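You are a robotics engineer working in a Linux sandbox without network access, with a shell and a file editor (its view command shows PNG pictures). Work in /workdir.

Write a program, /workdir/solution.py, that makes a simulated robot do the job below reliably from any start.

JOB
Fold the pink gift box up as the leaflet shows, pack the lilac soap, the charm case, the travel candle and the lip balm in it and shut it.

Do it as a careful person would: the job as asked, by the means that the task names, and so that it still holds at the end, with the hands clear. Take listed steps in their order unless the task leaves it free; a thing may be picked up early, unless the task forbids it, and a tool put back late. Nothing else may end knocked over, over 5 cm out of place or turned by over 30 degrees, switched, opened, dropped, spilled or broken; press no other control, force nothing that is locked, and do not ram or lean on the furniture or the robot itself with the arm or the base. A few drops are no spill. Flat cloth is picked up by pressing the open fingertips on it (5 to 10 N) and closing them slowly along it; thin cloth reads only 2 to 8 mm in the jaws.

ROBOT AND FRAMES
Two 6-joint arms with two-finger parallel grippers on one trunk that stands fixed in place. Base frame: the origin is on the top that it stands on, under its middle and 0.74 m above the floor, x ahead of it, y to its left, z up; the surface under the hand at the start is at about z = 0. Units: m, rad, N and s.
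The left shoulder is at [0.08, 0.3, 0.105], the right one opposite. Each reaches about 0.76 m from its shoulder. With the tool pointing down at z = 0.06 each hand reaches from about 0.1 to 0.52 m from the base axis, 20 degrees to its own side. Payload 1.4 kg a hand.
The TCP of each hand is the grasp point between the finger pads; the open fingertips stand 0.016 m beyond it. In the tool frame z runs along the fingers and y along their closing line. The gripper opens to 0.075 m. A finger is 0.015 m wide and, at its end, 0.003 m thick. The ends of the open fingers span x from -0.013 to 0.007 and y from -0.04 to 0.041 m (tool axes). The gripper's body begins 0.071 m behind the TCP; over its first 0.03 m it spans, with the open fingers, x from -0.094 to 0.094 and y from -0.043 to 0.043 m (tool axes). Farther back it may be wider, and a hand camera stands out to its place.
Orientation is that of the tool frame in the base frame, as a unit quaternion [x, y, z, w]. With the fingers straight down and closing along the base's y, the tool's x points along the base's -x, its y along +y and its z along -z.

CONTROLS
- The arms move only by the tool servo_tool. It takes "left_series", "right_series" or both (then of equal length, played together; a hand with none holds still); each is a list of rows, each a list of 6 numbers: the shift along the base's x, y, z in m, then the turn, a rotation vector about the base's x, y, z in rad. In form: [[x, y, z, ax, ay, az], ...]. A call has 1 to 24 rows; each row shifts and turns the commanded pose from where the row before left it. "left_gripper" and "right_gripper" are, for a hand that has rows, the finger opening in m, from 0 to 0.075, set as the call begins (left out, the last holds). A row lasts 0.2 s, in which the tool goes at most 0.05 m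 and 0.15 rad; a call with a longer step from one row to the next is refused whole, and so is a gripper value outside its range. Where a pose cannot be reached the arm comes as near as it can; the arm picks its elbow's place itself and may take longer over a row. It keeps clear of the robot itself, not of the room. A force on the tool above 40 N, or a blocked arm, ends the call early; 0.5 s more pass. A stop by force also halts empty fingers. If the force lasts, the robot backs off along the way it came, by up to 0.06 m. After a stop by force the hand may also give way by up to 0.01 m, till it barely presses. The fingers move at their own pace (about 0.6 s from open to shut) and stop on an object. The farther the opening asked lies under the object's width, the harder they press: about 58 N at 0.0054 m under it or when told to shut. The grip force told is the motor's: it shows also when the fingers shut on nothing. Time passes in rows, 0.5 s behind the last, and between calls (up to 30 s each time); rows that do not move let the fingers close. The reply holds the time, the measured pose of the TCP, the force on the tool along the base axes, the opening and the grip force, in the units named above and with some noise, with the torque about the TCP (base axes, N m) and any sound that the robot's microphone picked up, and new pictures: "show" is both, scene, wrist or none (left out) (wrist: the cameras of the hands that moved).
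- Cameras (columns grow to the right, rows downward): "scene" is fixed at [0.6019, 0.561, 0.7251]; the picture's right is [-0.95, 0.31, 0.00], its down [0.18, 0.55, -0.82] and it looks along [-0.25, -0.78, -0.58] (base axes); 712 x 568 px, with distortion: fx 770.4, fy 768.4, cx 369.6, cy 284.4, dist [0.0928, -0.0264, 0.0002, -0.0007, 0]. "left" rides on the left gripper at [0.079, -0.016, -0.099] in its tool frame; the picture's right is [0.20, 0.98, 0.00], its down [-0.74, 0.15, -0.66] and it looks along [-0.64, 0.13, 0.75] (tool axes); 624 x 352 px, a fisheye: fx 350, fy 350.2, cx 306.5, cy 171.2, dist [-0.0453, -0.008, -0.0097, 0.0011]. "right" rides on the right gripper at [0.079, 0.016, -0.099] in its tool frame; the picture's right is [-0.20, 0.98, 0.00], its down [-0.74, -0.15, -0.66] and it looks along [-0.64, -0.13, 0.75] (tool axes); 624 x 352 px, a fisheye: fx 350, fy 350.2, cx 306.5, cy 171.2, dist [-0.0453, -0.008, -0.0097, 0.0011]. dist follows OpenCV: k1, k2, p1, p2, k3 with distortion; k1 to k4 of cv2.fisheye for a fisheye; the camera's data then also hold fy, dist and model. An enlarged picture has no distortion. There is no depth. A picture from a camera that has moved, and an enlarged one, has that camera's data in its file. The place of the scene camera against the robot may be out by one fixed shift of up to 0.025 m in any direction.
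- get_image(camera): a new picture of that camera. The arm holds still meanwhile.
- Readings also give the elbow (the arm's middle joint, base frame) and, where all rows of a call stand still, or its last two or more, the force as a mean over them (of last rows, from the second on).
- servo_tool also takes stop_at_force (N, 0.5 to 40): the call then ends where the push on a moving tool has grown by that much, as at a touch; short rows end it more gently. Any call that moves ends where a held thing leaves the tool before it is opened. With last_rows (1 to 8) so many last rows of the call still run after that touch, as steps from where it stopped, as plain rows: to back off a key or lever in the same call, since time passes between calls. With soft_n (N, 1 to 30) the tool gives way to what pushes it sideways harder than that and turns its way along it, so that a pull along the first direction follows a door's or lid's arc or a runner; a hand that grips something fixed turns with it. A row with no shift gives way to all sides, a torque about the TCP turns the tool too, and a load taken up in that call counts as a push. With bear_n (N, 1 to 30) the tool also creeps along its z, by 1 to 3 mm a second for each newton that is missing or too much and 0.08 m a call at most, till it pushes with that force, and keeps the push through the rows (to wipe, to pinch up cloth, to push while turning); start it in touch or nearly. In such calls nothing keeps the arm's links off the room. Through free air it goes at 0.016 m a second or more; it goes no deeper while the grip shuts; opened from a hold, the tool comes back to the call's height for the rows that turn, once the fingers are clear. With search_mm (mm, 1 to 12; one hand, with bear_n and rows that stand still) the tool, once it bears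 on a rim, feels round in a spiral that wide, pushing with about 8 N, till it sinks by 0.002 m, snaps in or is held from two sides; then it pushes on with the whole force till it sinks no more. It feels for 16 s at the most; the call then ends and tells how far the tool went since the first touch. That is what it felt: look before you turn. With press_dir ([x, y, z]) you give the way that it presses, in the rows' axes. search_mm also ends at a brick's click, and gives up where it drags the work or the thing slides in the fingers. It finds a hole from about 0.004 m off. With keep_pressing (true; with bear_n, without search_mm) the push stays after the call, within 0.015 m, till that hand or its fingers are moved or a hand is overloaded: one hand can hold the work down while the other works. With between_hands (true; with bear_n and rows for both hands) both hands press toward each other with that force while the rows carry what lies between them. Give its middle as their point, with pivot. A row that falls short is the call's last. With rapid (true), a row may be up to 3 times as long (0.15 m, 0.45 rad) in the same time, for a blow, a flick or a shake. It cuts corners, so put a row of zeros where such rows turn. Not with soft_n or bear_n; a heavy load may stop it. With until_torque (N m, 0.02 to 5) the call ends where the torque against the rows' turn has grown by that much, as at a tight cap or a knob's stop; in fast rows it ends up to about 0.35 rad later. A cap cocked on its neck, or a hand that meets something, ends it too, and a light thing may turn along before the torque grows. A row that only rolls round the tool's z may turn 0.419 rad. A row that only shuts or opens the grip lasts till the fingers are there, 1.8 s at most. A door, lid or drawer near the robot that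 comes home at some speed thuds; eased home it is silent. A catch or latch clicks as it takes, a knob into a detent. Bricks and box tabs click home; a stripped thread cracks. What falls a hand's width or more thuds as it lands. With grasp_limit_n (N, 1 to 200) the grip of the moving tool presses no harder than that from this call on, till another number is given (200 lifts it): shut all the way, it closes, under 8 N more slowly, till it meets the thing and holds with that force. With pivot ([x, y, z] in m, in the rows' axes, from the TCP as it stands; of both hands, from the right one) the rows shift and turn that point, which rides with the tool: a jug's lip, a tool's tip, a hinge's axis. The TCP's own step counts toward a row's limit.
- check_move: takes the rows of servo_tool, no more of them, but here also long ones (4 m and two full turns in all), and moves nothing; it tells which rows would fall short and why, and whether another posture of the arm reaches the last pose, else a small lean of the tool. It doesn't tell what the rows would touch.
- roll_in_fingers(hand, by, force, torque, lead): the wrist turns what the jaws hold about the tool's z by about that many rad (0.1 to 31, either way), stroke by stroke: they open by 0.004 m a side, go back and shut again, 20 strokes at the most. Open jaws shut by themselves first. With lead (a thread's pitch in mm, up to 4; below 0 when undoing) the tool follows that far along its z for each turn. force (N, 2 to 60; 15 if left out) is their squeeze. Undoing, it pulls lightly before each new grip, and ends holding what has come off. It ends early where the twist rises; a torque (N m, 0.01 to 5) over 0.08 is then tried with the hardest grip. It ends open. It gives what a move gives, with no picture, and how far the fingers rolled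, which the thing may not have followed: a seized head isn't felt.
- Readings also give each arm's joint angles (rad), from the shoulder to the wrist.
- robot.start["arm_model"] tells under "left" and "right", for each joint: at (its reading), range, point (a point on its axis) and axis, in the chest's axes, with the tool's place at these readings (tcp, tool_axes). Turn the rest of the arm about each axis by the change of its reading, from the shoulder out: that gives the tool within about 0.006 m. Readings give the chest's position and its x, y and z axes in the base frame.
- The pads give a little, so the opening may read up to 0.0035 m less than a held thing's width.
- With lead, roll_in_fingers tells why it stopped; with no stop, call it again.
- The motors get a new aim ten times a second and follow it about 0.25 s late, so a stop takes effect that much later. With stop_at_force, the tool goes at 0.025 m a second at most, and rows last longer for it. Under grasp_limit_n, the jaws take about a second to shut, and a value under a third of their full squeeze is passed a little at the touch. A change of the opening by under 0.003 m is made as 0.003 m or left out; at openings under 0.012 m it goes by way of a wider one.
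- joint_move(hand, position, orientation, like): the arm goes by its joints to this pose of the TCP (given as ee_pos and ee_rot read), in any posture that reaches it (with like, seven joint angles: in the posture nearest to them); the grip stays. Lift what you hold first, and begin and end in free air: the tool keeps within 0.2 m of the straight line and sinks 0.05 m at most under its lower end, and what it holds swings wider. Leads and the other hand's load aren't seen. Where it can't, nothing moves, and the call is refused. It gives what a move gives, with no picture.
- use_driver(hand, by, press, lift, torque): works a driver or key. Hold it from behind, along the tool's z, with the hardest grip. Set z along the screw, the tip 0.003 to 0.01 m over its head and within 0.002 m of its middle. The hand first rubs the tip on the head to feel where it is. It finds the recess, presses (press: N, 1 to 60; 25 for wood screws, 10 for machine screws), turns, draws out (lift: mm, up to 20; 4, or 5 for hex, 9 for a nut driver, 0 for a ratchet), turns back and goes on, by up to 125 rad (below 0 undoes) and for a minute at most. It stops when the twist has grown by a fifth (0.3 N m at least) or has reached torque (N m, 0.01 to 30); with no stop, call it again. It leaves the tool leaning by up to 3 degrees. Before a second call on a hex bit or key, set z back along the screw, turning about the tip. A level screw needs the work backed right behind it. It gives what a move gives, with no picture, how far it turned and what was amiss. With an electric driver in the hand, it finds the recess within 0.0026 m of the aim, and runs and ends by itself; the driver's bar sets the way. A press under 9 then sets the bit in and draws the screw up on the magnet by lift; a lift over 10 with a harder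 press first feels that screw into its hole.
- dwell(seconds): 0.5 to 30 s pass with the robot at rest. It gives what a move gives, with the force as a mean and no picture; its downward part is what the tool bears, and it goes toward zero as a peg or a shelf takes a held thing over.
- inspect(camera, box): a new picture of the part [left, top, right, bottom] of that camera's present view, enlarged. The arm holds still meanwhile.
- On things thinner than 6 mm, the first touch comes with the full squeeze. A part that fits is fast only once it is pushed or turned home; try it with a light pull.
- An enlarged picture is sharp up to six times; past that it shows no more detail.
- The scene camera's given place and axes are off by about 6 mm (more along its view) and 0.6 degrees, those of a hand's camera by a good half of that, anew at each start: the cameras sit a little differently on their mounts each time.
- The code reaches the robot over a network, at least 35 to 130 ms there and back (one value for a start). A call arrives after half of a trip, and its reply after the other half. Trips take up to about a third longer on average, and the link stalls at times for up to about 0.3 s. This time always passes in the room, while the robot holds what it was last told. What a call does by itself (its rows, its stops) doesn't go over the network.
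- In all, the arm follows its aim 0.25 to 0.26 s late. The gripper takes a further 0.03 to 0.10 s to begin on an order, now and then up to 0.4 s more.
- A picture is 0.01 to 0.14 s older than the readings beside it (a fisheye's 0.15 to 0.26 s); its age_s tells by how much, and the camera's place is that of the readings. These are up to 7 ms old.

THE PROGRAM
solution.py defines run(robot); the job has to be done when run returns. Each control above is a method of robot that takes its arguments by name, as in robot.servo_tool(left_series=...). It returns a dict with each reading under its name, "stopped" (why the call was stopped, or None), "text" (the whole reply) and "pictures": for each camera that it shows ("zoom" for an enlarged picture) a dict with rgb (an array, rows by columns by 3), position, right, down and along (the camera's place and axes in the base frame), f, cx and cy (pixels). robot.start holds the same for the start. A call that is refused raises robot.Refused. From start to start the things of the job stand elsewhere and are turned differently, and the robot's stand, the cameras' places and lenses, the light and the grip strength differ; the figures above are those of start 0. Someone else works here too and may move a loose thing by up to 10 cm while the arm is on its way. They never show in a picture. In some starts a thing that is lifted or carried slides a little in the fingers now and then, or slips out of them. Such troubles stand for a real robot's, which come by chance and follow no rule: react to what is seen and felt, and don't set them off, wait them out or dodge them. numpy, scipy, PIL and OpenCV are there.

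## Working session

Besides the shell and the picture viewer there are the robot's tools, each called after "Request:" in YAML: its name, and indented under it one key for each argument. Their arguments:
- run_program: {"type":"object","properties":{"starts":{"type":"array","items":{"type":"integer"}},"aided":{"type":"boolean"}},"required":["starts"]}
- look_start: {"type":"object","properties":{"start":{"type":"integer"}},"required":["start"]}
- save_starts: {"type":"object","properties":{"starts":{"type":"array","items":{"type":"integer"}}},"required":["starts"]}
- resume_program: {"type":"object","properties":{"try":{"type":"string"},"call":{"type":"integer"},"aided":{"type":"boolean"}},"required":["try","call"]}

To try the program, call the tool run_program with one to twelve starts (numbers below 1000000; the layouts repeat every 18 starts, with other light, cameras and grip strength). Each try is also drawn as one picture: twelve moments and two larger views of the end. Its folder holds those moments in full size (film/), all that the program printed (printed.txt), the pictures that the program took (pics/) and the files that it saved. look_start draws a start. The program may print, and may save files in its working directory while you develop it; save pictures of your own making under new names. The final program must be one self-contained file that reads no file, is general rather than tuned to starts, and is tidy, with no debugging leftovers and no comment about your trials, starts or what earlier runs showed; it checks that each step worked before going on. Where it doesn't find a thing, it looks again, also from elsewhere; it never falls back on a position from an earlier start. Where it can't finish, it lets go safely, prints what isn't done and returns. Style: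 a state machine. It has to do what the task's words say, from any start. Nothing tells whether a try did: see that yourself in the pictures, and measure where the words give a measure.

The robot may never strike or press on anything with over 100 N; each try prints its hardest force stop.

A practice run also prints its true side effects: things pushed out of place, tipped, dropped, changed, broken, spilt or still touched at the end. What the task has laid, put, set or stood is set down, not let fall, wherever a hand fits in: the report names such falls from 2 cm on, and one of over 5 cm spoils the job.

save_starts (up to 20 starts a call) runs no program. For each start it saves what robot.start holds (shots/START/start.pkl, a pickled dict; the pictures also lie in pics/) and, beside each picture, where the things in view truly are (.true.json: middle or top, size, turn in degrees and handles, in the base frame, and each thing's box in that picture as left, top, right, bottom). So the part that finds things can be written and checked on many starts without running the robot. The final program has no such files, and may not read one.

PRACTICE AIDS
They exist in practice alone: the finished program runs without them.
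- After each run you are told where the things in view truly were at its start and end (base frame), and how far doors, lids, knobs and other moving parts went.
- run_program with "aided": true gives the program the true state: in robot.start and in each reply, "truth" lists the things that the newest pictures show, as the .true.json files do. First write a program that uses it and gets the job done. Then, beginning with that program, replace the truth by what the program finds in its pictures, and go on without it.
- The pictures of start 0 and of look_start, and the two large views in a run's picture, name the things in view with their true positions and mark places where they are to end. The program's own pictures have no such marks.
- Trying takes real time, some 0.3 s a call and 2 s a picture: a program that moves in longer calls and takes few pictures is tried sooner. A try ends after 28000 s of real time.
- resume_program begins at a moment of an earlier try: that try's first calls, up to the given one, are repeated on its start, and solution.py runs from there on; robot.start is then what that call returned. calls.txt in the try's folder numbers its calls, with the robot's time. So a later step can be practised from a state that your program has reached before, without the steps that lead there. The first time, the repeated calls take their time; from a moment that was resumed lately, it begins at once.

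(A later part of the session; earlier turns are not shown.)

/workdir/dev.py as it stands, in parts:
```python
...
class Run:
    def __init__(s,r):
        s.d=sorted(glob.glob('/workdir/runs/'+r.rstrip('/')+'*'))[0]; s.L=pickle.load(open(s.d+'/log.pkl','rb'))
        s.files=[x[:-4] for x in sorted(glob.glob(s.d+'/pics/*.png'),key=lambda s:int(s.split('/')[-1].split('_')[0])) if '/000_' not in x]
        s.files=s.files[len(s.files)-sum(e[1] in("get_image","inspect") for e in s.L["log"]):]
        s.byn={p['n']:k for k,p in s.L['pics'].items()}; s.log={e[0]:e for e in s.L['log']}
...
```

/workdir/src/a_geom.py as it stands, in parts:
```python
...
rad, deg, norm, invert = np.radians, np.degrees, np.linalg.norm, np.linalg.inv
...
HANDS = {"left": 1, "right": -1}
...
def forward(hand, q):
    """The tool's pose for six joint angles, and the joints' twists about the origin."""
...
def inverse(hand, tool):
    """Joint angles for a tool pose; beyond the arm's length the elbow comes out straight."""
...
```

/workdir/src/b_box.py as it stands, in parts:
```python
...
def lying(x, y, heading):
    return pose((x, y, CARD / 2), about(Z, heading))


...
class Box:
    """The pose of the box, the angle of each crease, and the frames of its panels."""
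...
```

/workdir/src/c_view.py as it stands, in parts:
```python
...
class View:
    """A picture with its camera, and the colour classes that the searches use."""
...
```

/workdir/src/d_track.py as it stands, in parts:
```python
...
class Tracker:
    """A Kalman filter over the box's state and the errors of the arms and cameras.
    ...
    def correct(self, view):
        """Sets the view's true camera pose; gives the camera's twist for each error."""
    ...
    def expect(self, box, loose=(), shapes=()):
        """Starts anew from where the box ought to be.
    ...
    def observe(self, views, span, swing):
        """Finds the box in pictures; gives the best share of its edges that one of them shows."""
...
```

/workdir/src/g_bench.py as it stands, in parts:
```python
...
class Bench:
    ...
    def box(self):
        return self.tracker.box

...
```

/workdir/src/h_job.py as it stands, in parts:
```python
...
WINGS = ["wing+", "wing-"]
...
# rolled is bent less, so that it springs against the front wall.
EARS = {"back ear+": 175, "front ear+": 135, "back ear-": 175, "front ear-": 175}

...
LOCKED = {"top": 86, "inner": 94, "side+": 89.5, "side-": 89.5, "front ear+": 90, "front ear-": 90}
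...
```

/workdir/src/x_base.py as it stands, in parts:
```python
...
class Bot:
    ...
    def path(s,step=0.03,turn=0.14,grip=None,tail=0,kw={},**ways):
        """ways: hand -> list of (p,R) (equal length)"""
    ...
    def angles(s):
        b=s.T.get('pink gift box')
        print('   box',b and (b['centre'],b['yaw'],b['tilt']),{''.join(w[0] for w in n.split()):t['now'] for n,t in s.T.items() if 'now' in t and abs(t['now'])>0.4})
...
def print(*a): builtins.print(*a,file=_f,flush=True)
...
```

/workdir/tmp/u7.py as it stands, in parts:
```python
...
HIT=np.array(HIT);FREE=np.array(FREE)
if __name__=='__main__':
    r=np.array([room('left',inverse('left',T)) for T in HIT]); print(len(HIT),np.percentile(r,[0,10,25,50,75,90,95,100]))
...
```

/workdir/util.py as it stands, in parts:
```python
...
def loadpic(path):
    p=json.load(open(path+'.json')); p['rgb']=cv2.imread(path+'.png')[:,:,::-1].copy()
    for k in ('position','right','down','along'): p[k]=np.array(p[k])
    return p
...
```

View /workdir/tmp/a.png

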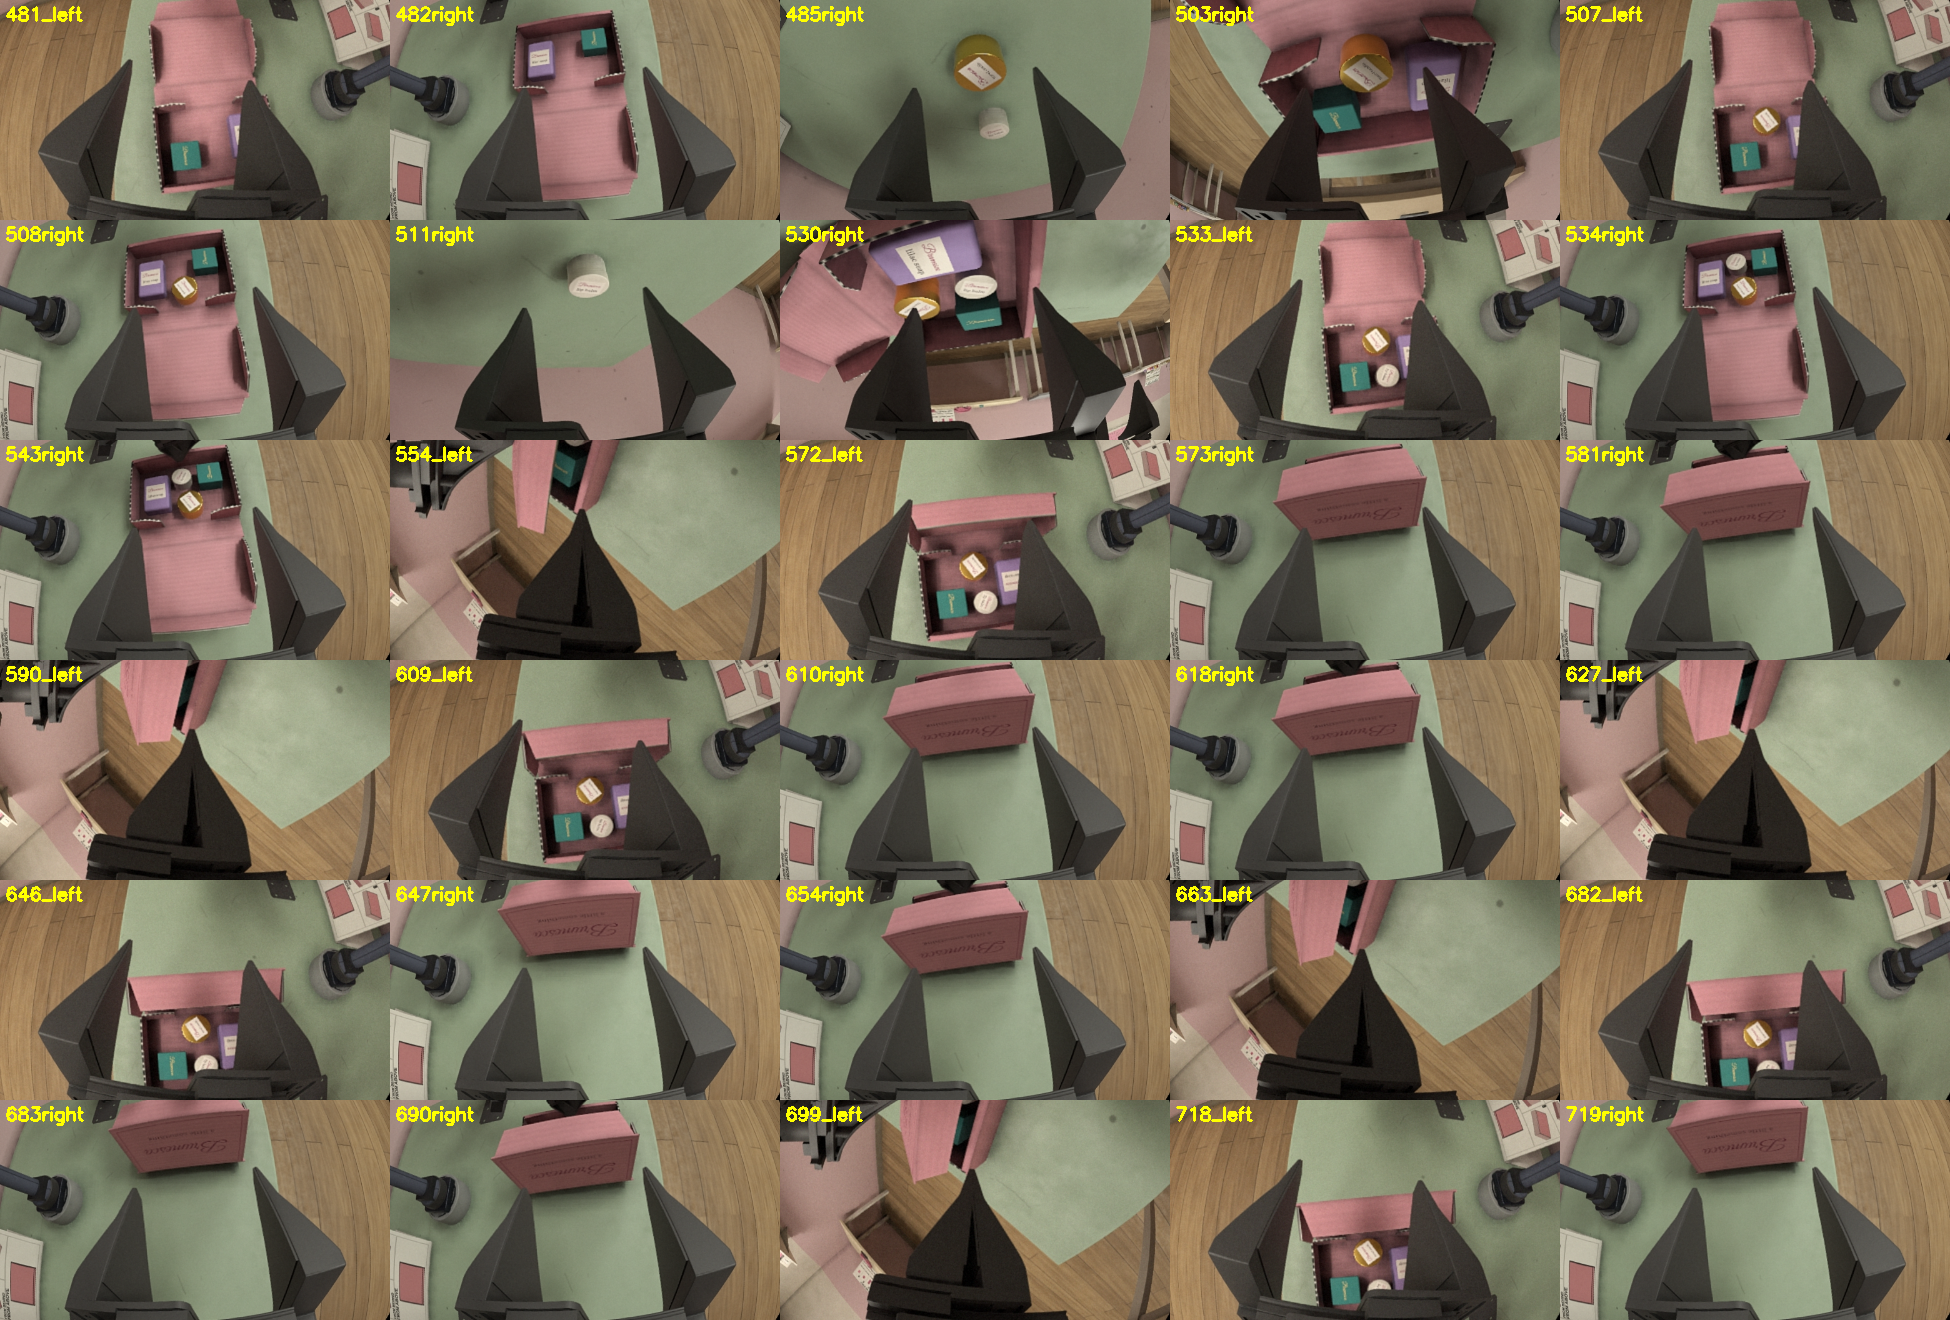

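```bash
cd /workdir/runs/085_start115 && ls film; python3 - <<'EOF'
import cv2,glob,numpy as np,re
calls=[l.split() for l in open('calls.txt')]
pn=[c[0] for c in calls if any('get_image' in w for w in c)]
fs=[f for f in sorted(glob.glob('pics/*.png'),key=lambda s:int(s.split('/')[-1].split('_')[0])) if '/000_' not in f]
P=dict(zip(pn,fs)); ims=[]
for n,(x,y) in (('534',(170,0)),('543',(170,0)),('554',(150,0)),('572',(170,60)),('590',(150,0)),('609',(170,60))):
    a=cv2.resize(cv2.imread(P[n])[y:y+290,x:x+320],(560,480),interpolation=cv2.INTER_CUBIC); a=np.clip(255*(a/255.)**0.7,0,255).astype(np.uint8); cv2.putText(a,n,(5,20),0,0.6,(0,255,255),2); ims.append(a)
for f in sorted(glob.glob('film/*'))[-8:-2]:
    a=cv2.resize(cv2.imread(f),(560,480)); cv2.putText(a,f[5:],(5,60),0,0.6,(0,255,255),2); ims.append(a)
cv2.imwrite('/workdir/tmp/a.png',np.vstack([np.hstack(ims[i:i+3]) for i in range(0,len(ims),3)]))
EOF
for s in 108 109 110 111 112 114 116 117 118 119; do echo $s $(tail -62 ../085_start$s/calls.txt | awk '{printf "%s",($NF=="get_image"?"P":".")}'); done
```

```text
00_0s.png
01_45s.png
02_102s.png
03_155s.png
04_250s.png
05_394s.png
06_601s.png
07_761s.png
08_940s.png
09_1097s.png
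10_1357s.png
11_1643s.png
108 .......P..PP.......P..........P.................PP.......P..PP
109 .......P..PP.......P..........P.................PP.......P..PP
110 ........P..PP.......P..........P.................PP......P..PP
111 ......P.PP........P..........P.................PP........P..PP
112 .......P..PP........P..........P.................PP......P..PP
114 ........P..PP.......P..........P................PP.......P..PP
116 ......P..PP........P..........P.................PP.......P..PP
117 ........P..PP.......P..........P................PP.......P..PP
118 .......P..PP.......P..........P.................PP.......P..PP
119 .........P.PP.......P..........P................PP.......P..PP
```

View /workdir/tmp/a.png

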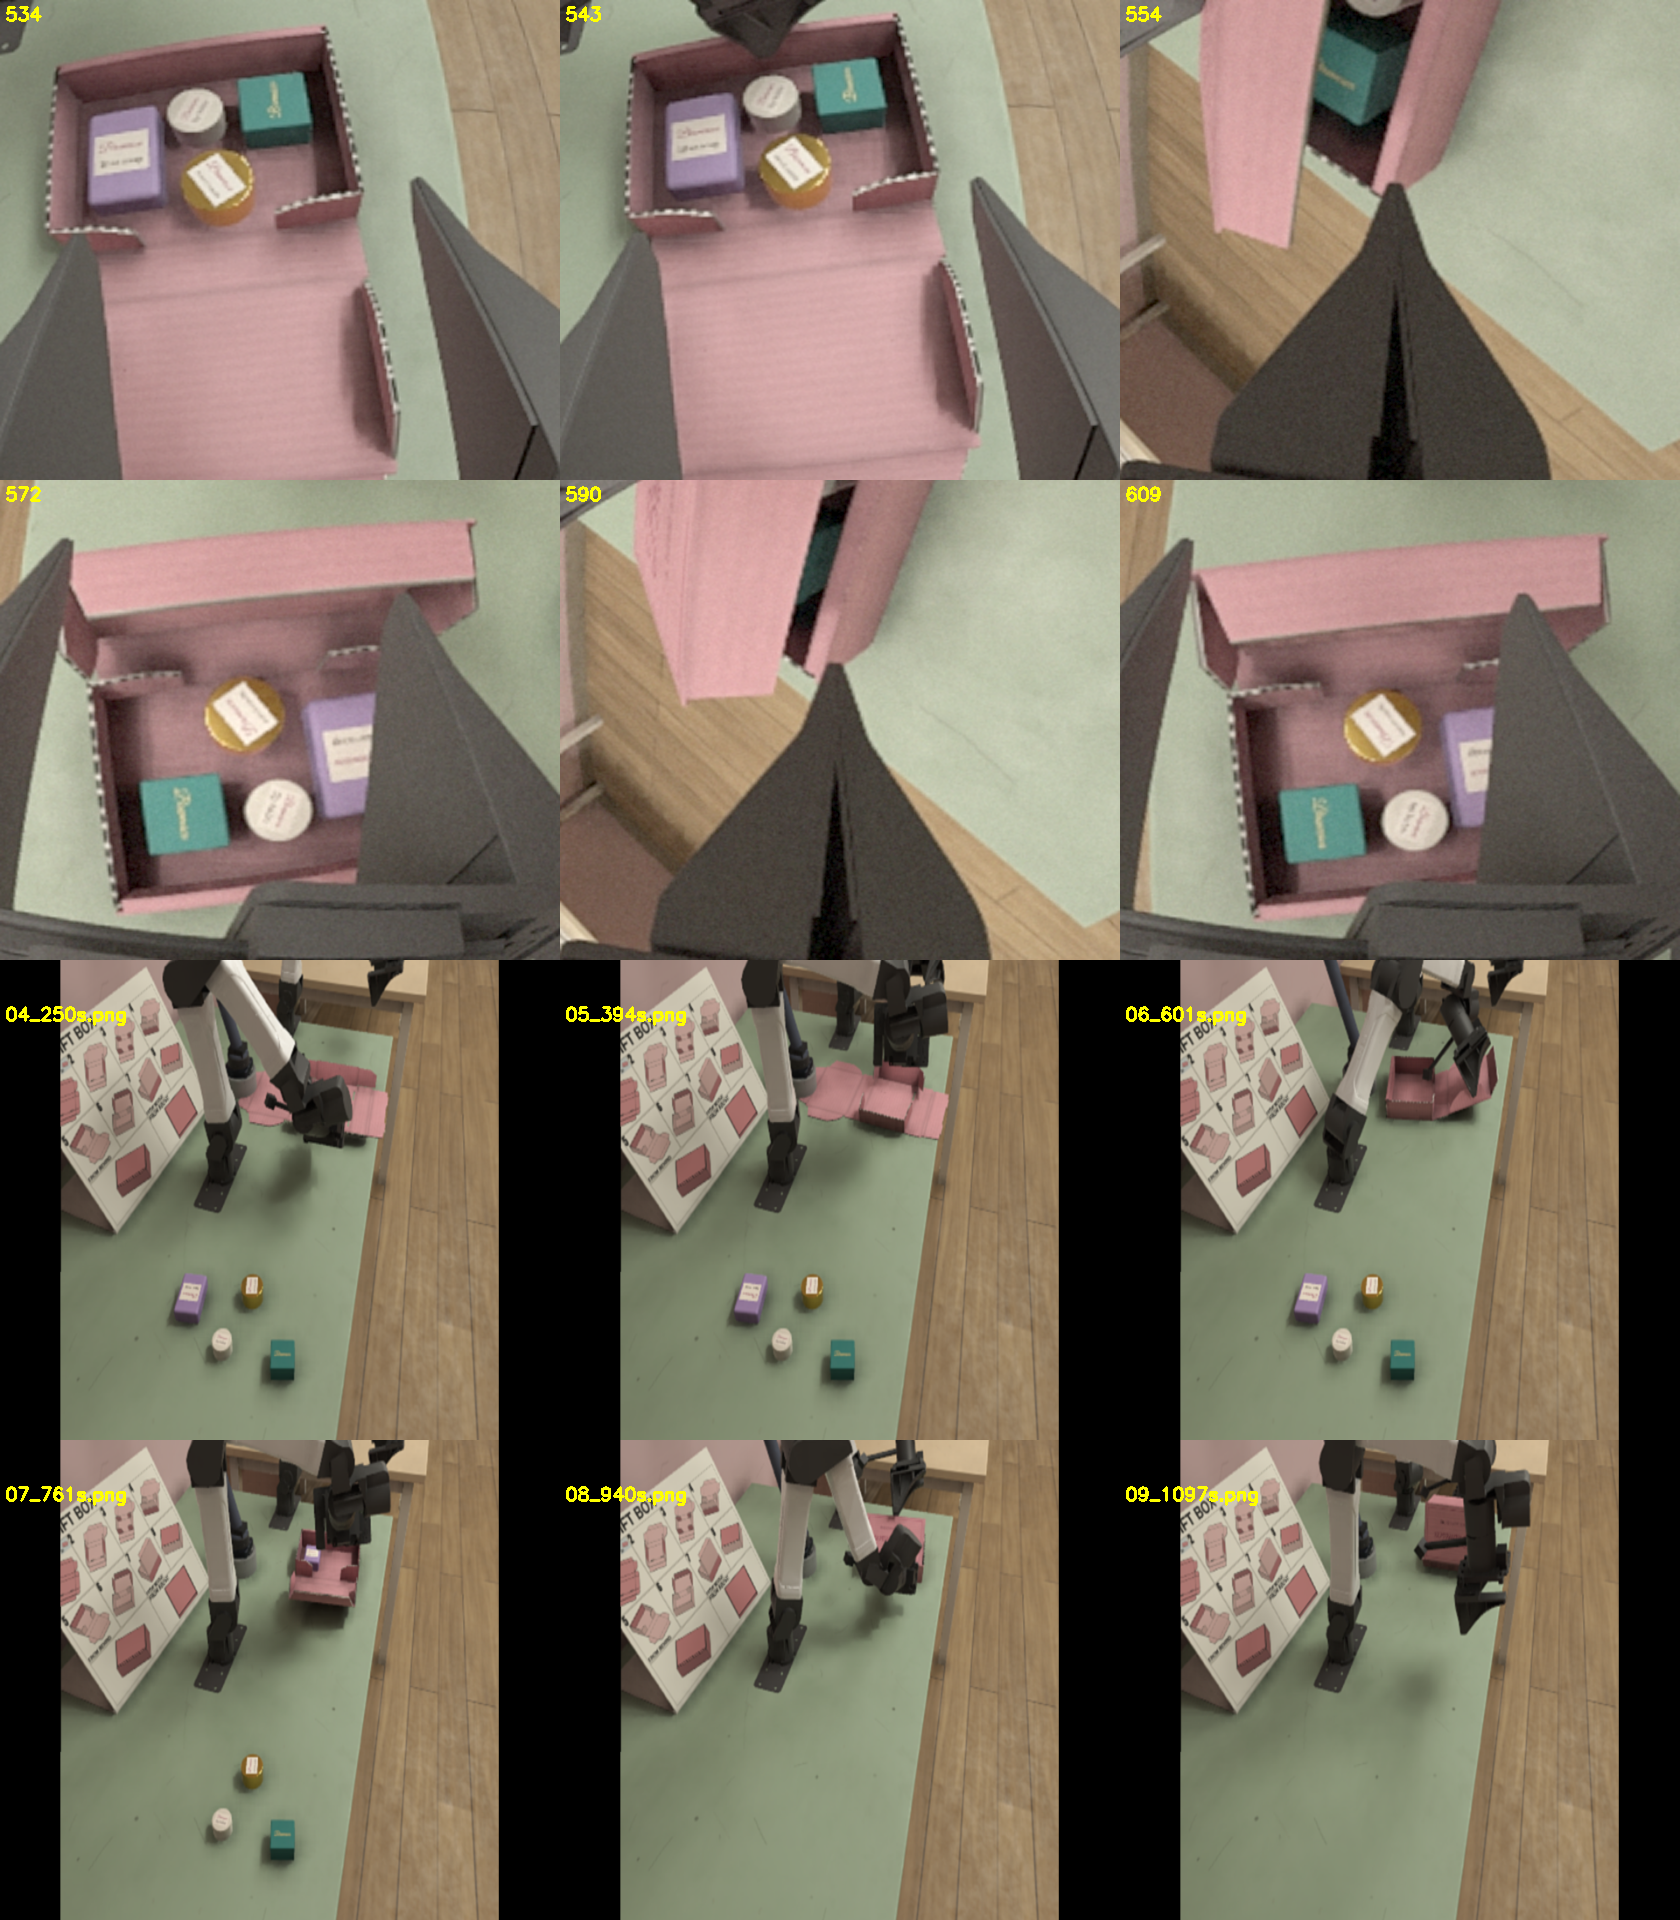

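```bash
cd /workdir && cat > tmp/wg.py <<'EOF'
import sys; sys.path.insert(0,'/workdir')
from dev import *
def load(d):
    calls=[l.split() for l in open(d+'/calls.txt')]; pn=[int(c[0]) for c in calls if c[-1]=='get_image']
    fs=[f[:-4] for f in sorted(glob.glob(d+'/pics/*.png'),key=lambda s:int(s.split('/')[-1].split('_')[0])) if '/000_' not in f]
    return dict(zip(pn,fs))
R=Run('078_start64'); M={}
for k,p in R.L['pics'].items():
    if p['cam'] in HANDS and p['cam'] not in M: v=R.view(p['n']); M[p['cam']]=invert(forward(v.name,v.joints)[0])@v.given
def view(f,bal={}):
    h=f.split('_')[-1]; v=View(h,loadpic(f),np.zeros(6),None); v.joints=inverse(h,v.given@invert(M[h])); return v
if __name__=='__main__':
  for s in sys.argv[1:]:
    P=load('/workdir/runs/085_start'+s); ns=sorted(P)
    k=ns.index(543) if s=='115' else len(ns)-7
    pairs=[(a,b) for a,b in zip(ns[:k],ns[1:k]) if b==a+1][-7:]
    o=[]; t=Tracker(); t.locked={**LOCKED,'front':89.3}
    for a,b in pairs[::-1]:
        t.expect(Box(lying(0.27,0.085,95),{**LOCKED,'front':89.3,'back':16,'tuck':42,'back ear+':86,'back ear-':86,'wing+':85,'wing-':85}),WINGS)
        vs=[view(P[a]),view(P[b])]
        if any(v.name=='scene' for v in vs): continue
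        for v in vs: t.correct(v)
        q=t.observe(vs,0.05,15)
        if q>0.5: o.append('%d:%.0f/%.0f'%(a,t.box.angles['wing+'],t.box.angles['wing-']))
    print(s,*o[::-1])
EOF
(python3 tmp/wg.py 115 108 & python3 tmp/wg.py 119 116; wait); grep -n "wing" src/b_box.py; sed -n '385,432p' runs/085_start115/calls.txt | awk '{printf "%s",($NF=="get_image"?"P"$1" ":".")}'; echo; grep -h "== pack" runs/07[1-8]*/out.txt | grep -o "w+[0-9]* .*w-[0-9]*" | sed 's/be-[0-9]* //' | sort | uniq -c | sort -k2 | head -8
```

```text
115 399:87/90 416:87/89 456:87/90 481:87/89 507:87/90 533:87/89
108 383:88/87 409:88/87 434:88/87 460:88/87 486:89/100
119 386:87/86 412:87/86 437:87/86 463:87/86 488:86/86
116 395:87/90 422:87/95 448:87/89 471:87/90 498:87/90 524:87/89
54:            "wing": ("lid", (-171.4, 86.7), (0, 1),
P385 .............P399 P400 ..P403 ............P416 P417 .P419 .P421 .P423 .P425 .P427 .P429 .P431 .
      6 w+85 w-84
      6 w+85 w-85
      6 w+86 w-86
      4 w+87 w-90
      7 w+88 w-87
     12 w+88 w-90
     76 w+89 w-89
     38 w+89 w-90
```

```bash
cd /workdir; ls; ls -d runs/* 2>/dev/null | tail -20; grep -n "def tuck_in" -A95 src/h_job.py
```

```text
__pycache__
dc
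dev.py
dry.py
ed.py
exp
guard.py
kin0.py
lg.py
mk
mkdev
mkfinal
old
out
pics
plan.py
rel.py
runs
shots
show.py
solution.py
src
start0
tab.py
tmp
util.py
runs/078_start92
runs/078_start94
runs/079_start58
runs/080_start40
runs/081_start58
runs/082_start40
runs/083_start40
runs/084_start40
runs/085_start108
runs/085_start109
runs/085_start110
runs/085_start111
runs/085_start112
runs/085_start113
runs/085_start114
runs/085_start115
runs/085_start116
runs/085_start117
runs/085_start118
runs/085_start119
555:    def tuck_in(self):
556-        """One left finger folds the flap in behind the front, and the other then shuts the lid.
557-
558-        The right hand backs the box meanwhile.
559-        """
560-        # A finger that has slid off the flap is set nearer to the crease the next time.
561-        opening, radius = 0.04, self.site.leverage - 0.004 * (self.visits["tuck_in"] % 2 == 0)
562-
563-        def push(lid, tuck, pitch, force, gap=0.0):
564-            frame = Box(np.eye(4), {"back": 88, "lid": lid, "tuck": tuck}).frames["tuck"]
565-            return self.poke("left", apply(frame, vec(-0.2323 - radius, 0, -CARD / 2 - gap)), pitch,
566-                             force * (frame[:3, 2] - 0.2 * Z), opening)
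567-
568-        def steady(force):
569-            return self.poke("right", vec(-0.07, 0, 0.032), 25, force * X)
570-
571-        lid = self.lid_angle()
572-        self.arms.play({"left": [push(lid, 45, 55, 0, 0.025), push(lid + 5, 60, 55, 1.5)]},
573-                       {"left": opening}, 0.02)
574-        self.arms.play({"right": [self.poke("right", vec(x, 0, z), pitch) for x, z, pitch in (
575-            (-0.05, 0.09, 40), (-0.1, 0.09, 30), (-0.1, 0.032, 25))] + [steady(1)]}, pace=0.025)
576-        steps = [(push(*step), step[-1]) for step in (
577-            (66, 80, 45, 4), (68, 104, 40, 5.7), (74, 104, 40, 5.7), (81, 102, 45, 5))]
578-        steps += [(self.poke("left", vec(x, 0, z), pitch, vec(-force, 0, -load), opening), force)
579-                  for x, z, pitch, force, load in (
580-                      (0.05, 0.05, 65, 4.5, 2), (0.054, 0.05, 80, 3, 2.5), (0.066, 0.052, 88, 0, 2),
581-                      (0.078, 0.05, 90, 0, 2.5), (0.078, 0.043, 90, 0, 4))]
582-        for aim, force in steps:
583-            self.arms.play({"left": [aim], "right": [steady(max(1, force))]}, pace=0.012,
584-                           may_slip=True)
585-        self.rise("left")
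586-        self.release("right", 0)
587-        self.tracker.expect(self.box.folded(LID_SHAPES[-1]), shapes=LID_SHAPES)
588-        self.look()
589-        return "check_lid"
590-
591-    def press_home(self):
592-        """Two fingertips press the lid flush with the front wall, and feel that it gets there."""
593-        spot = fingertip(vec(0.0575, 0, 0.0445), tool_axes(vec(0.08, 0, -1), about(Z, -12) @ X))
594-        tool = self.box.place @ spot
595-        self.make_way("left")
596-        self.arms.travel({"left": pose(0.025 * Z) @ tool}, {"left": 0.02}, self.clearance())
597-        self.arms.settle({"left": pose(0.025 * Z) @ tool})
598-        self.arms.play({"left": [self.arms.solve("left", tool, -force * Z) for force in (0, 18)]},
599-                       pace=0.012, rest=3)
600-        height = (self.arms.tool("left") - tool)[2, 3]
601-        self.rise("left", height=0.07)
602-        self.arms.play({"left": [self.poke("left", vec(0.115, 0, 0.13), 55)]}, {"left": 0}, rest=1)
603-        self.flush = height < 0.008 and not self.gifts_show(self.picture("left"))
604-        self.pose_arms({"left": self.site.lookout("left", self.box)})
605-        self.tracker.expect(self.box, shapes=LID_SHAPES)
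606-        self.look()
607-        return "check_lid"
608-
609-    def gifts_show(self, view):
610-        """Whether a picture shows the gifts' colours inside the box."""
611-        inside = np.moveaxis(np.mgrid[-0.06:0.06:0.002, -0.085:0.085:0.002, 0.02:1][..., 0], 0, -1)
612-        return view.read((lilac(view) | teal(view)).astype(np.float32),
613-                         view.project(apply(self.box.place, inside))).sum() > 40
614-
615-    def check_lid(self):
616-        if self.box.angles["back"] + self.box.angles["lid"] < 155:
617-            self.flush = False
618-            return "raise_lid"
619-        if any(map(self.gifts_show, self.views)):
620-            self.tracker.expect(self.box.folded(LID_SHAPES[0]), shapes=LID_SHAPES[:-1])
621-            self.look()
622-            return "check_lid"
623-        return "done" if self.flush else "press_home"
624-
625-    def let_go(self):
626-        """Sets down what is carried, frees the hands and lifts them clear."""
627-        if self.load:
628-            _, hand, lean, source = self.load
629-            if self.arms.width(hand) > 0.015:
630-                if not near(self.arms.tool(hand), grasp(source, lean), 0.02, 10):
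631-                    self.ferry(source)
632-                self.arms.lower(hand, grasp(source, lean))
633-                self.unload()
634-            self.load = None
635-        for hand in list(self.grips):
636-            self.release(hand, 0.03)
637-        self.rise(*HANDS, height=0.06)
638-
639-    def recover(self):
640-        """Lets go, finds the box anew and goes back to the start of the step that failed."""
641-        state = RESTARTS.get(self.failed, self.failed)
642-        self.misses, self.attempt = self.misses + self.attempt, []
643-        self.let_go()
644-        if state != "survey":
645-            box = Box(lying(*self.box.centre[:2], self.box.heading), self.rested)
646-            self.tracker.expect(box, *DOUBTS.get(state, ()))
647-            self.look()
648-        return state
649-
650-    def step(self):
```

```bash
cd /workdir; ls runs/085_start113 runs/085_start113/pics | head -60; cat runs/085_start113/printed.txt; sed -n 1,260p src/h_job.py
```

```text
runs/085_start113:
calls.txt
film
film.png
pics
printed.txt
solution.py

runs/085_start113/pics:
000_left.json
000_left.png
000_right.json
000_right.png
000_scene.json
000_scene.png
005_scene.json
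005_scene.png
006_left.json
006_left.png
008_left.json
008_left.png
011_left.json
011_left.png
013_left.json
013_left.png
016_right.json
016_right.png
021_left.json
021_left.png
044_left.json
044_left.png
048_right.json
048_right.png
055_scene.json
055_scene.png
056_left.json
056_left.png
058_left.json
058_left.png
061_left.json
061_left.png
063_left.json
063_left.png
066_right.json
066_right.png
071_scene.json
071_scene.png
072_left.json
072_left.png
074_left.json
074_left.png
077_left.json
077_left.png
079_left.json
079_left.png
082_right.json
082_right.png
087_scene.json
087_scene.png
088_left.json
Not done: the box is not shut. Stopped at 'survey' (no progress). Gifts not packed: lilac soap, charm case, travel candle, lip balm.
# ---------------------------------------------------------------- the job

FRONT, LID = ["front", "top", "inner"], ["back", "lid", "tuck"]
WINGS = ["wing+", "wing-"]
SIDE_GRIPS = [edge_grip(name, 0.033, s * X, 0, 15) for name in SIDES.values() for s in (1, -1)]
WALL_GRIPS = SIDE_GRIPS + [front_grip(Y), front_grip(-Y)]

# How far each ear is overbent. The ear of the side that no hand holds while the front is
# rolled is bent less, so that it springs against the front wall.
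EARS = {"back ear+": 175, "front ear+": 135, "back ear-": 175, "front ear-": 175}

# The angles that the locked front wall holds.
LOCKED = {"top": 86, "inner": 94, "side+": 89.5, "side-": 89.5, "front ear+": 90, "front ear-": 90}

# The shapes in which the front and the lid can come to rest, from open to shut.
FRONT_SHAPES = [
    {**dict(zip(FRONT, angles)), "side+": 69, "side-": 69, "front ear+": 68, "front ear-": 80}
    for angles in ((0, 0, 0), (42, 0, 0), (50, 20, 15), (50, 33, 35), (51, 40, 63))
] + [{**LOCKED, "front": 89.3}]
LID_SHAPES = [dict(zip(LID, angles)) for angles in (
    (17, 1, 44), (46, 3, 44), (46, 25, 44), (48, 38, 40), (48, 40, 60), (50, 49, 40), (50, 49, 60),
    (88, 92, 86))]

# Each gift's place in the box: x, y and heading.
SLOTS = {"lilac soap": (-0.005, 0.05, 0), "charm case": (0.015, -0.052, 90),
         "travel candle": (-0.035, -0.01, 0), "lip balm": (0.019, -0.0035, 90)}

# Corners of the floor that the lid's flaps leave free, and of each gift's share of it.
FLOOR = (-0.066, -0.083), (0.046, 0.082)
ZONES = {"lilac soap": ((-0.06, 0.016), (0.046, 0.082)),
         "charm case": ((-0.016, -0.083), (0.046, -0.025)),
         "travel candle": ((-0.066, -0.045), (-0.005, 0.02)), "lip balm": FLOOR}

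# Where to start again after trouble in a state, if not at that state itself.
RESTARTS = {"clear_table": "survey", "centre_blank": "survey", "fold_side": "lift_sides",
            "raise_front": "check_front", "roll_front": "check_front", "scoop_front": "check_front",
            "pinch_front": "check_front", "lock_front": "check_front",
            "crease_wings": "fold_wing",
            "raise_lid": "check_lid", "tuck_in": "check_lid", "press_home": "check_lid"}

# What is in doubt at such a new start: the creases, and the shapes that the box may have.
DOUBTS = {"lift_sides": (SIDES.values(), []), "fold_ear": (EARS, []),
          "check_front": ([], FRONT_SHAPES), "fold_tuck": (LID, []),
          "fold_wing": (WINGS, []), "check_lid": ([], LID_SHAPES)}

# How often a state may be entered, where that is not twelve times.
PATIENCE = {"clear_table": 20, "overhang": 28, "fold_ear": 18, "raise_front": 16, "pack": 28}


def springs_to(angle):
    """The angle at which a crease comes to rest after it has been bent so far."""
    return 0.533 * (angle - 9) + 2


class Job(Packer):
    """The states. Each looks whether its work is done, does one piece of it if not, and
    gives the name of the state that comes next."""

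    def __init__(self, robot, site):
        super().__init__(robot, site)
        self.overview, self.packed, self.flush = [], [], False
        self.state, self.failed, self.trouble, self.visits = "survey", None, None, Counter()

    def survey(self):
        for postures in self.site.rising:
            self.pose_arms(postures)
        views = [self.picture("scene")]
        self.tracker.locate(views)
        self.tracker.observe(views, 0.03, 8)
        self.overview, self.gifts = self.scan(HIGH_UP), {}
        self.note_gifts(views + self.overview, GIFTS)
        self.spots = free_spots(self.overview)
        self.site.measure(self.overview)
        return "clear_table"

    def clear_table(self):
        self.seek(GIFTS)
        for name in GIFTS:
            if self.site.aside(self.gifts[name][:3, 3]) < 0:
                self.park(name, relay=True)
                return "clear_table"
        return "centre_blank"

    def park(self, name, relay=False):
        """Carries a gift out of the work area, or else relays it to the hand that can."""
        here = self.gifts[name][:3, 3]
        others = [place[:3, 3] for other, place in self.gifts.items() if other != name]
        spots = [spot for spot in (*self.spots, self.box.centre + CARD / 2 * Z)
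                 if all(norm(spot - other) > self.site.spacing for other in others)]
        aside = [spot for spot in spots if self.site.aside(spot) > 0.02]
        aside.sort(key=lambda spot: self.site.berth(spot) + 0.1 * norm(spot - here))
        midway = [spot for spot in spots if relay and norm(spot - here) > 0.06]
        midway.sort(key=lambda spot: norm(spot - self.site.middle))
        for leans, spot in product((ANY_LEAN, FAR_LEAN), aside[:20] + midway[:1]):
            hand, period = self.site.hand_for(spot), GIFTS[name].period
            farther = pose(0.03 * unit((spot - shoulder(hand)) * (1, 1, 0)))
            targets = [place for place in turned(pose(spot), 45) if self.site.aside(spot) < 0
                       or self.easiest(hand, turned(farther @ place, period),
                                       self.site.stretch)[0] > 0.1]
            if targets and self.plan(name, targets, leans)[0] > 0.01:
                return self.carry(name, targets, leans)
        raise Trouble(f"there is no place to put the {name} aside")

    def centre_blank(self):
        middle = apply(self.box.place, -0.045 * X)
        if abs(middle - self.site.middle)[1] < 0.09:
            return "calibrate"
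        hand, spot = self.site.hand_for(middle), middle + max(0.0, 0.24 - middle[0]) * X
        self.make_way(hand)
        self.drag({hand: spot}, pose((self.site.middle - spot) * (1, 1.1, 0)) @ self.box.place)
        self.look()
        return "centre_blank"

    def calibrate(self):
        """Learns the arms' errors from pictures of the blank in several postures."""
        self.look()
        for hand in HANDS:
            self.make_way(hand)
            for posture in self.site.calibration[hand]:
                self.pose_arms({hand: posture})
                self.glance(hand)
        for view in self.overview:
            self.tracker.correct(view)
        self.site.measure(self.overview)
        return "overhang"

    def flat_sides(self):
        return [name for name in SIDES.values() if self.box.angles[name] < 25]

    def overhang(self):
        """Slides the blank until ears of its flat sides stand out over the table's edge."""
        goal = self.site.overhang(self.flat_sides())[0]
        miss = difference(self.box.place, goal)
        if (abs(miss[:3] @ self.site.outward) + 0.12 * abs(miss[5]) < 0.024
                and abs(miss[:3] @ np.cross(Z, self.site.outward)) < 0.03):
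            return "lift_sides"
        walls = [grip for grip in SIDE_GRIPS if grip[0] not in self.flat_sides()]
        if walls and abs(miss[5]) > rad(45):
            self.shift_box(centred(self.site.pivot, bearing(goal[:, 0])), walls, 0, 0)
            return "overhang"
        goal = self.site.slide_to(self.box, goal)
        swing = deg(difference(self.box.place, goal)[5])
        middle = apply(self.box.place, -0.04 * X)
        middle[0] += np.clip(0.22 - middle[0], 0, 0.05)
        if len(self.site.hands) == 1:
            self.make_way(*self.site.hands)
            self.twirl(*self.site.hands, middle, goal)
        else:
            self.drag({hand: middle + 0.1 * s * about(Z, -swing / 2) @ Y
                       for hand, s in HANDS.items()}, goal)
        self.look()
        return "overhang"

    def lift_sides(self):
        """Bends the side walls by their ears, far enough to be gripped themselves."""
        if not self.flat_sides():
            return "fold_side"
        place, grips, home = self.site.overhang(self.flat_sides())
        if not near(self.box.place, place, 0.04, 12):
            return "overhang"
        names, home = [name for name, _ in grips.values()], self.box.placed(home)

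        def bent(box, angle):
            return box.folded(dict.fromkeys(names, angle))

        if len(grips) == 1:
            self.make_way(*grips)
        self.slide_on(grips, bent(self.box, 25), sink=0.007)
        self.clamp(grips, bent(self.box, 25).raised(0.002))
        self.guide(bent(home, 45).raised(0.002), bent(home, 84), bent(home, springs_to(84)))
        for hand in grips:
            self.release(hand, 0.03)
        self.tracker.expect(self.box, names)
        self.look()
        return "lift_sides"

    def next_flap(self, due):
        """Of these flaps, the one that the box has to turn least for.

        Gives it with its side of the box, the hand that folds it and the box's place for that.
        """
        def setting(name):
            return self.site.folding[PANELS[name].parent if name in EARS else name]

        name = min(due, key=lambda name: abs(difference(self.box.place, setting(name)[1])[5]))
        return name, np.sign(PANELS[name].hinge[1]), *setting(name)

    def fold_side(self):
        due = [name for name in SIDES.values() if self.box.angles[name] < 62]
        if not due:
            return "fold_ear"
        name, s, hand, station = self.next_flap(due)
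        if self.shift_box(station, SIDE_GRIPS, 0.08, 30):
            return "fold_side"
        self.take(hand, edge_grip(name, 0.04, -X, 0, 15), 0.03)
        self.guide(self.box.placed(moved(station, 0.01, 0.03 * s, -8 * s)).folded({name: 138}))
        self.guide(self.box.placed(station).folded({name: 74}))
        self.release(hand)
        self.tracker.expect(self.box, [name])
        self.look()
        return "fold_side"

    def slack_ears(self):
        """The ears that are not folded enough; a back ear that stands out blocks the back wall."""
        allowed = {"front": 22, "back": 8.5 if self.visits["fold_ear"] < 11 else 22}
        return [name for name, most in EARS.items()
                if self.box.angles[name] < springs_to(most) - allowed[name.split()[0]]]

    def fold_ear(self):
        due = self.slack_ears()
        if not due:
            return "check_front"
        name, s, hand, middle = self.next_flap(due)
        station, home = moved(middle, 0, 0, 8 * s), moved(middle, -0.01)
        if self.shift_box(station, SIDE_GRIPS, 0.06, 24):
            return "fold_ear"
        panel = PANELS[name]
        grip = name, fingertip(panel.hinge + 0.038 * panel.outward,
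                               tool_axes(-panel.hinge * Y, -panel.outward))
        self.take(hand, grip, shape=self.reachable(
            hand, grip, self.box, np.arange(self.box.angles[name], 90, 5), 0.15))
        bent = self.reachable(hand, grip, self.box.placed(station), range(EARS[name], 100, -5), 0)
        rest = springs_to(bent.angles[name] - 12)
        self.guide(bent)
        self.guide(bent.placed(home).folded({name: rest + 10}))
        self.release(hand)
        self.tracker.expect(self.box.folded({name: rest}), [name])
        self.look()
        return "fold_ear"

    def raise_front(self):
        """The right hand tips the box by a side wall, so that the left can grip the front."""
        wall, edge = edge_grip("side-", 0.033, -X, 0.04, 28), edge_grip("inner", 0.03, Y, 0.025, 20)
        creased = sum(self.box.angles[name] for name in FRONT) > 35
        station = self.site.rolling if creased else self.site.raising
        if self.shift_box(station, SIDE_GRIPS):
            return "raise_front"
        self.take("right", wall)
        flat = self.box.placed(station).folded({"side-": 80})
        if creased:
            self.hold_down(flat)
            return "roll_front" if self.box.angles["inner"] < 25 else "scoop_front"
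        tipped = flat.placed(flat.place @ motion(vec(0, 0, 0, rad(-24), 0, 0), 0.11 * Y))
        self.guide(flat.raised(0.004), tipped.folded({"side-": 75}))
        self.slide_on({"left": edge}, flat.folded({"front": 30}), run_in=0.05)
        self.guide(flat)
        self.clamp({"left": edge}, flat.folded({"front": 30}))
        self.guide(flat.folded({"front": 80, "side-": 76}), right=("base", -10), left=("front", 3))
        self.guide(flat.folded({"front": 80, "side-": 94}), flat.folded({"front": 92, "side-": 94}),
                   right=("base", -12), left=("front", 3.5))
        self.guide(self.box.folded({"front": 50}), right=("base", -14))
        self.release("left")
        self.tracker.expect(self.box.folded({"front": 42}), ["front"])
        self.glance("left")
        if station is not self.site.rolling:
            self.make_way("right")
            self.hold_down(self.box.folded({"side-": 94}))
        return "roll_front"

    def hold_down(self, box):
```

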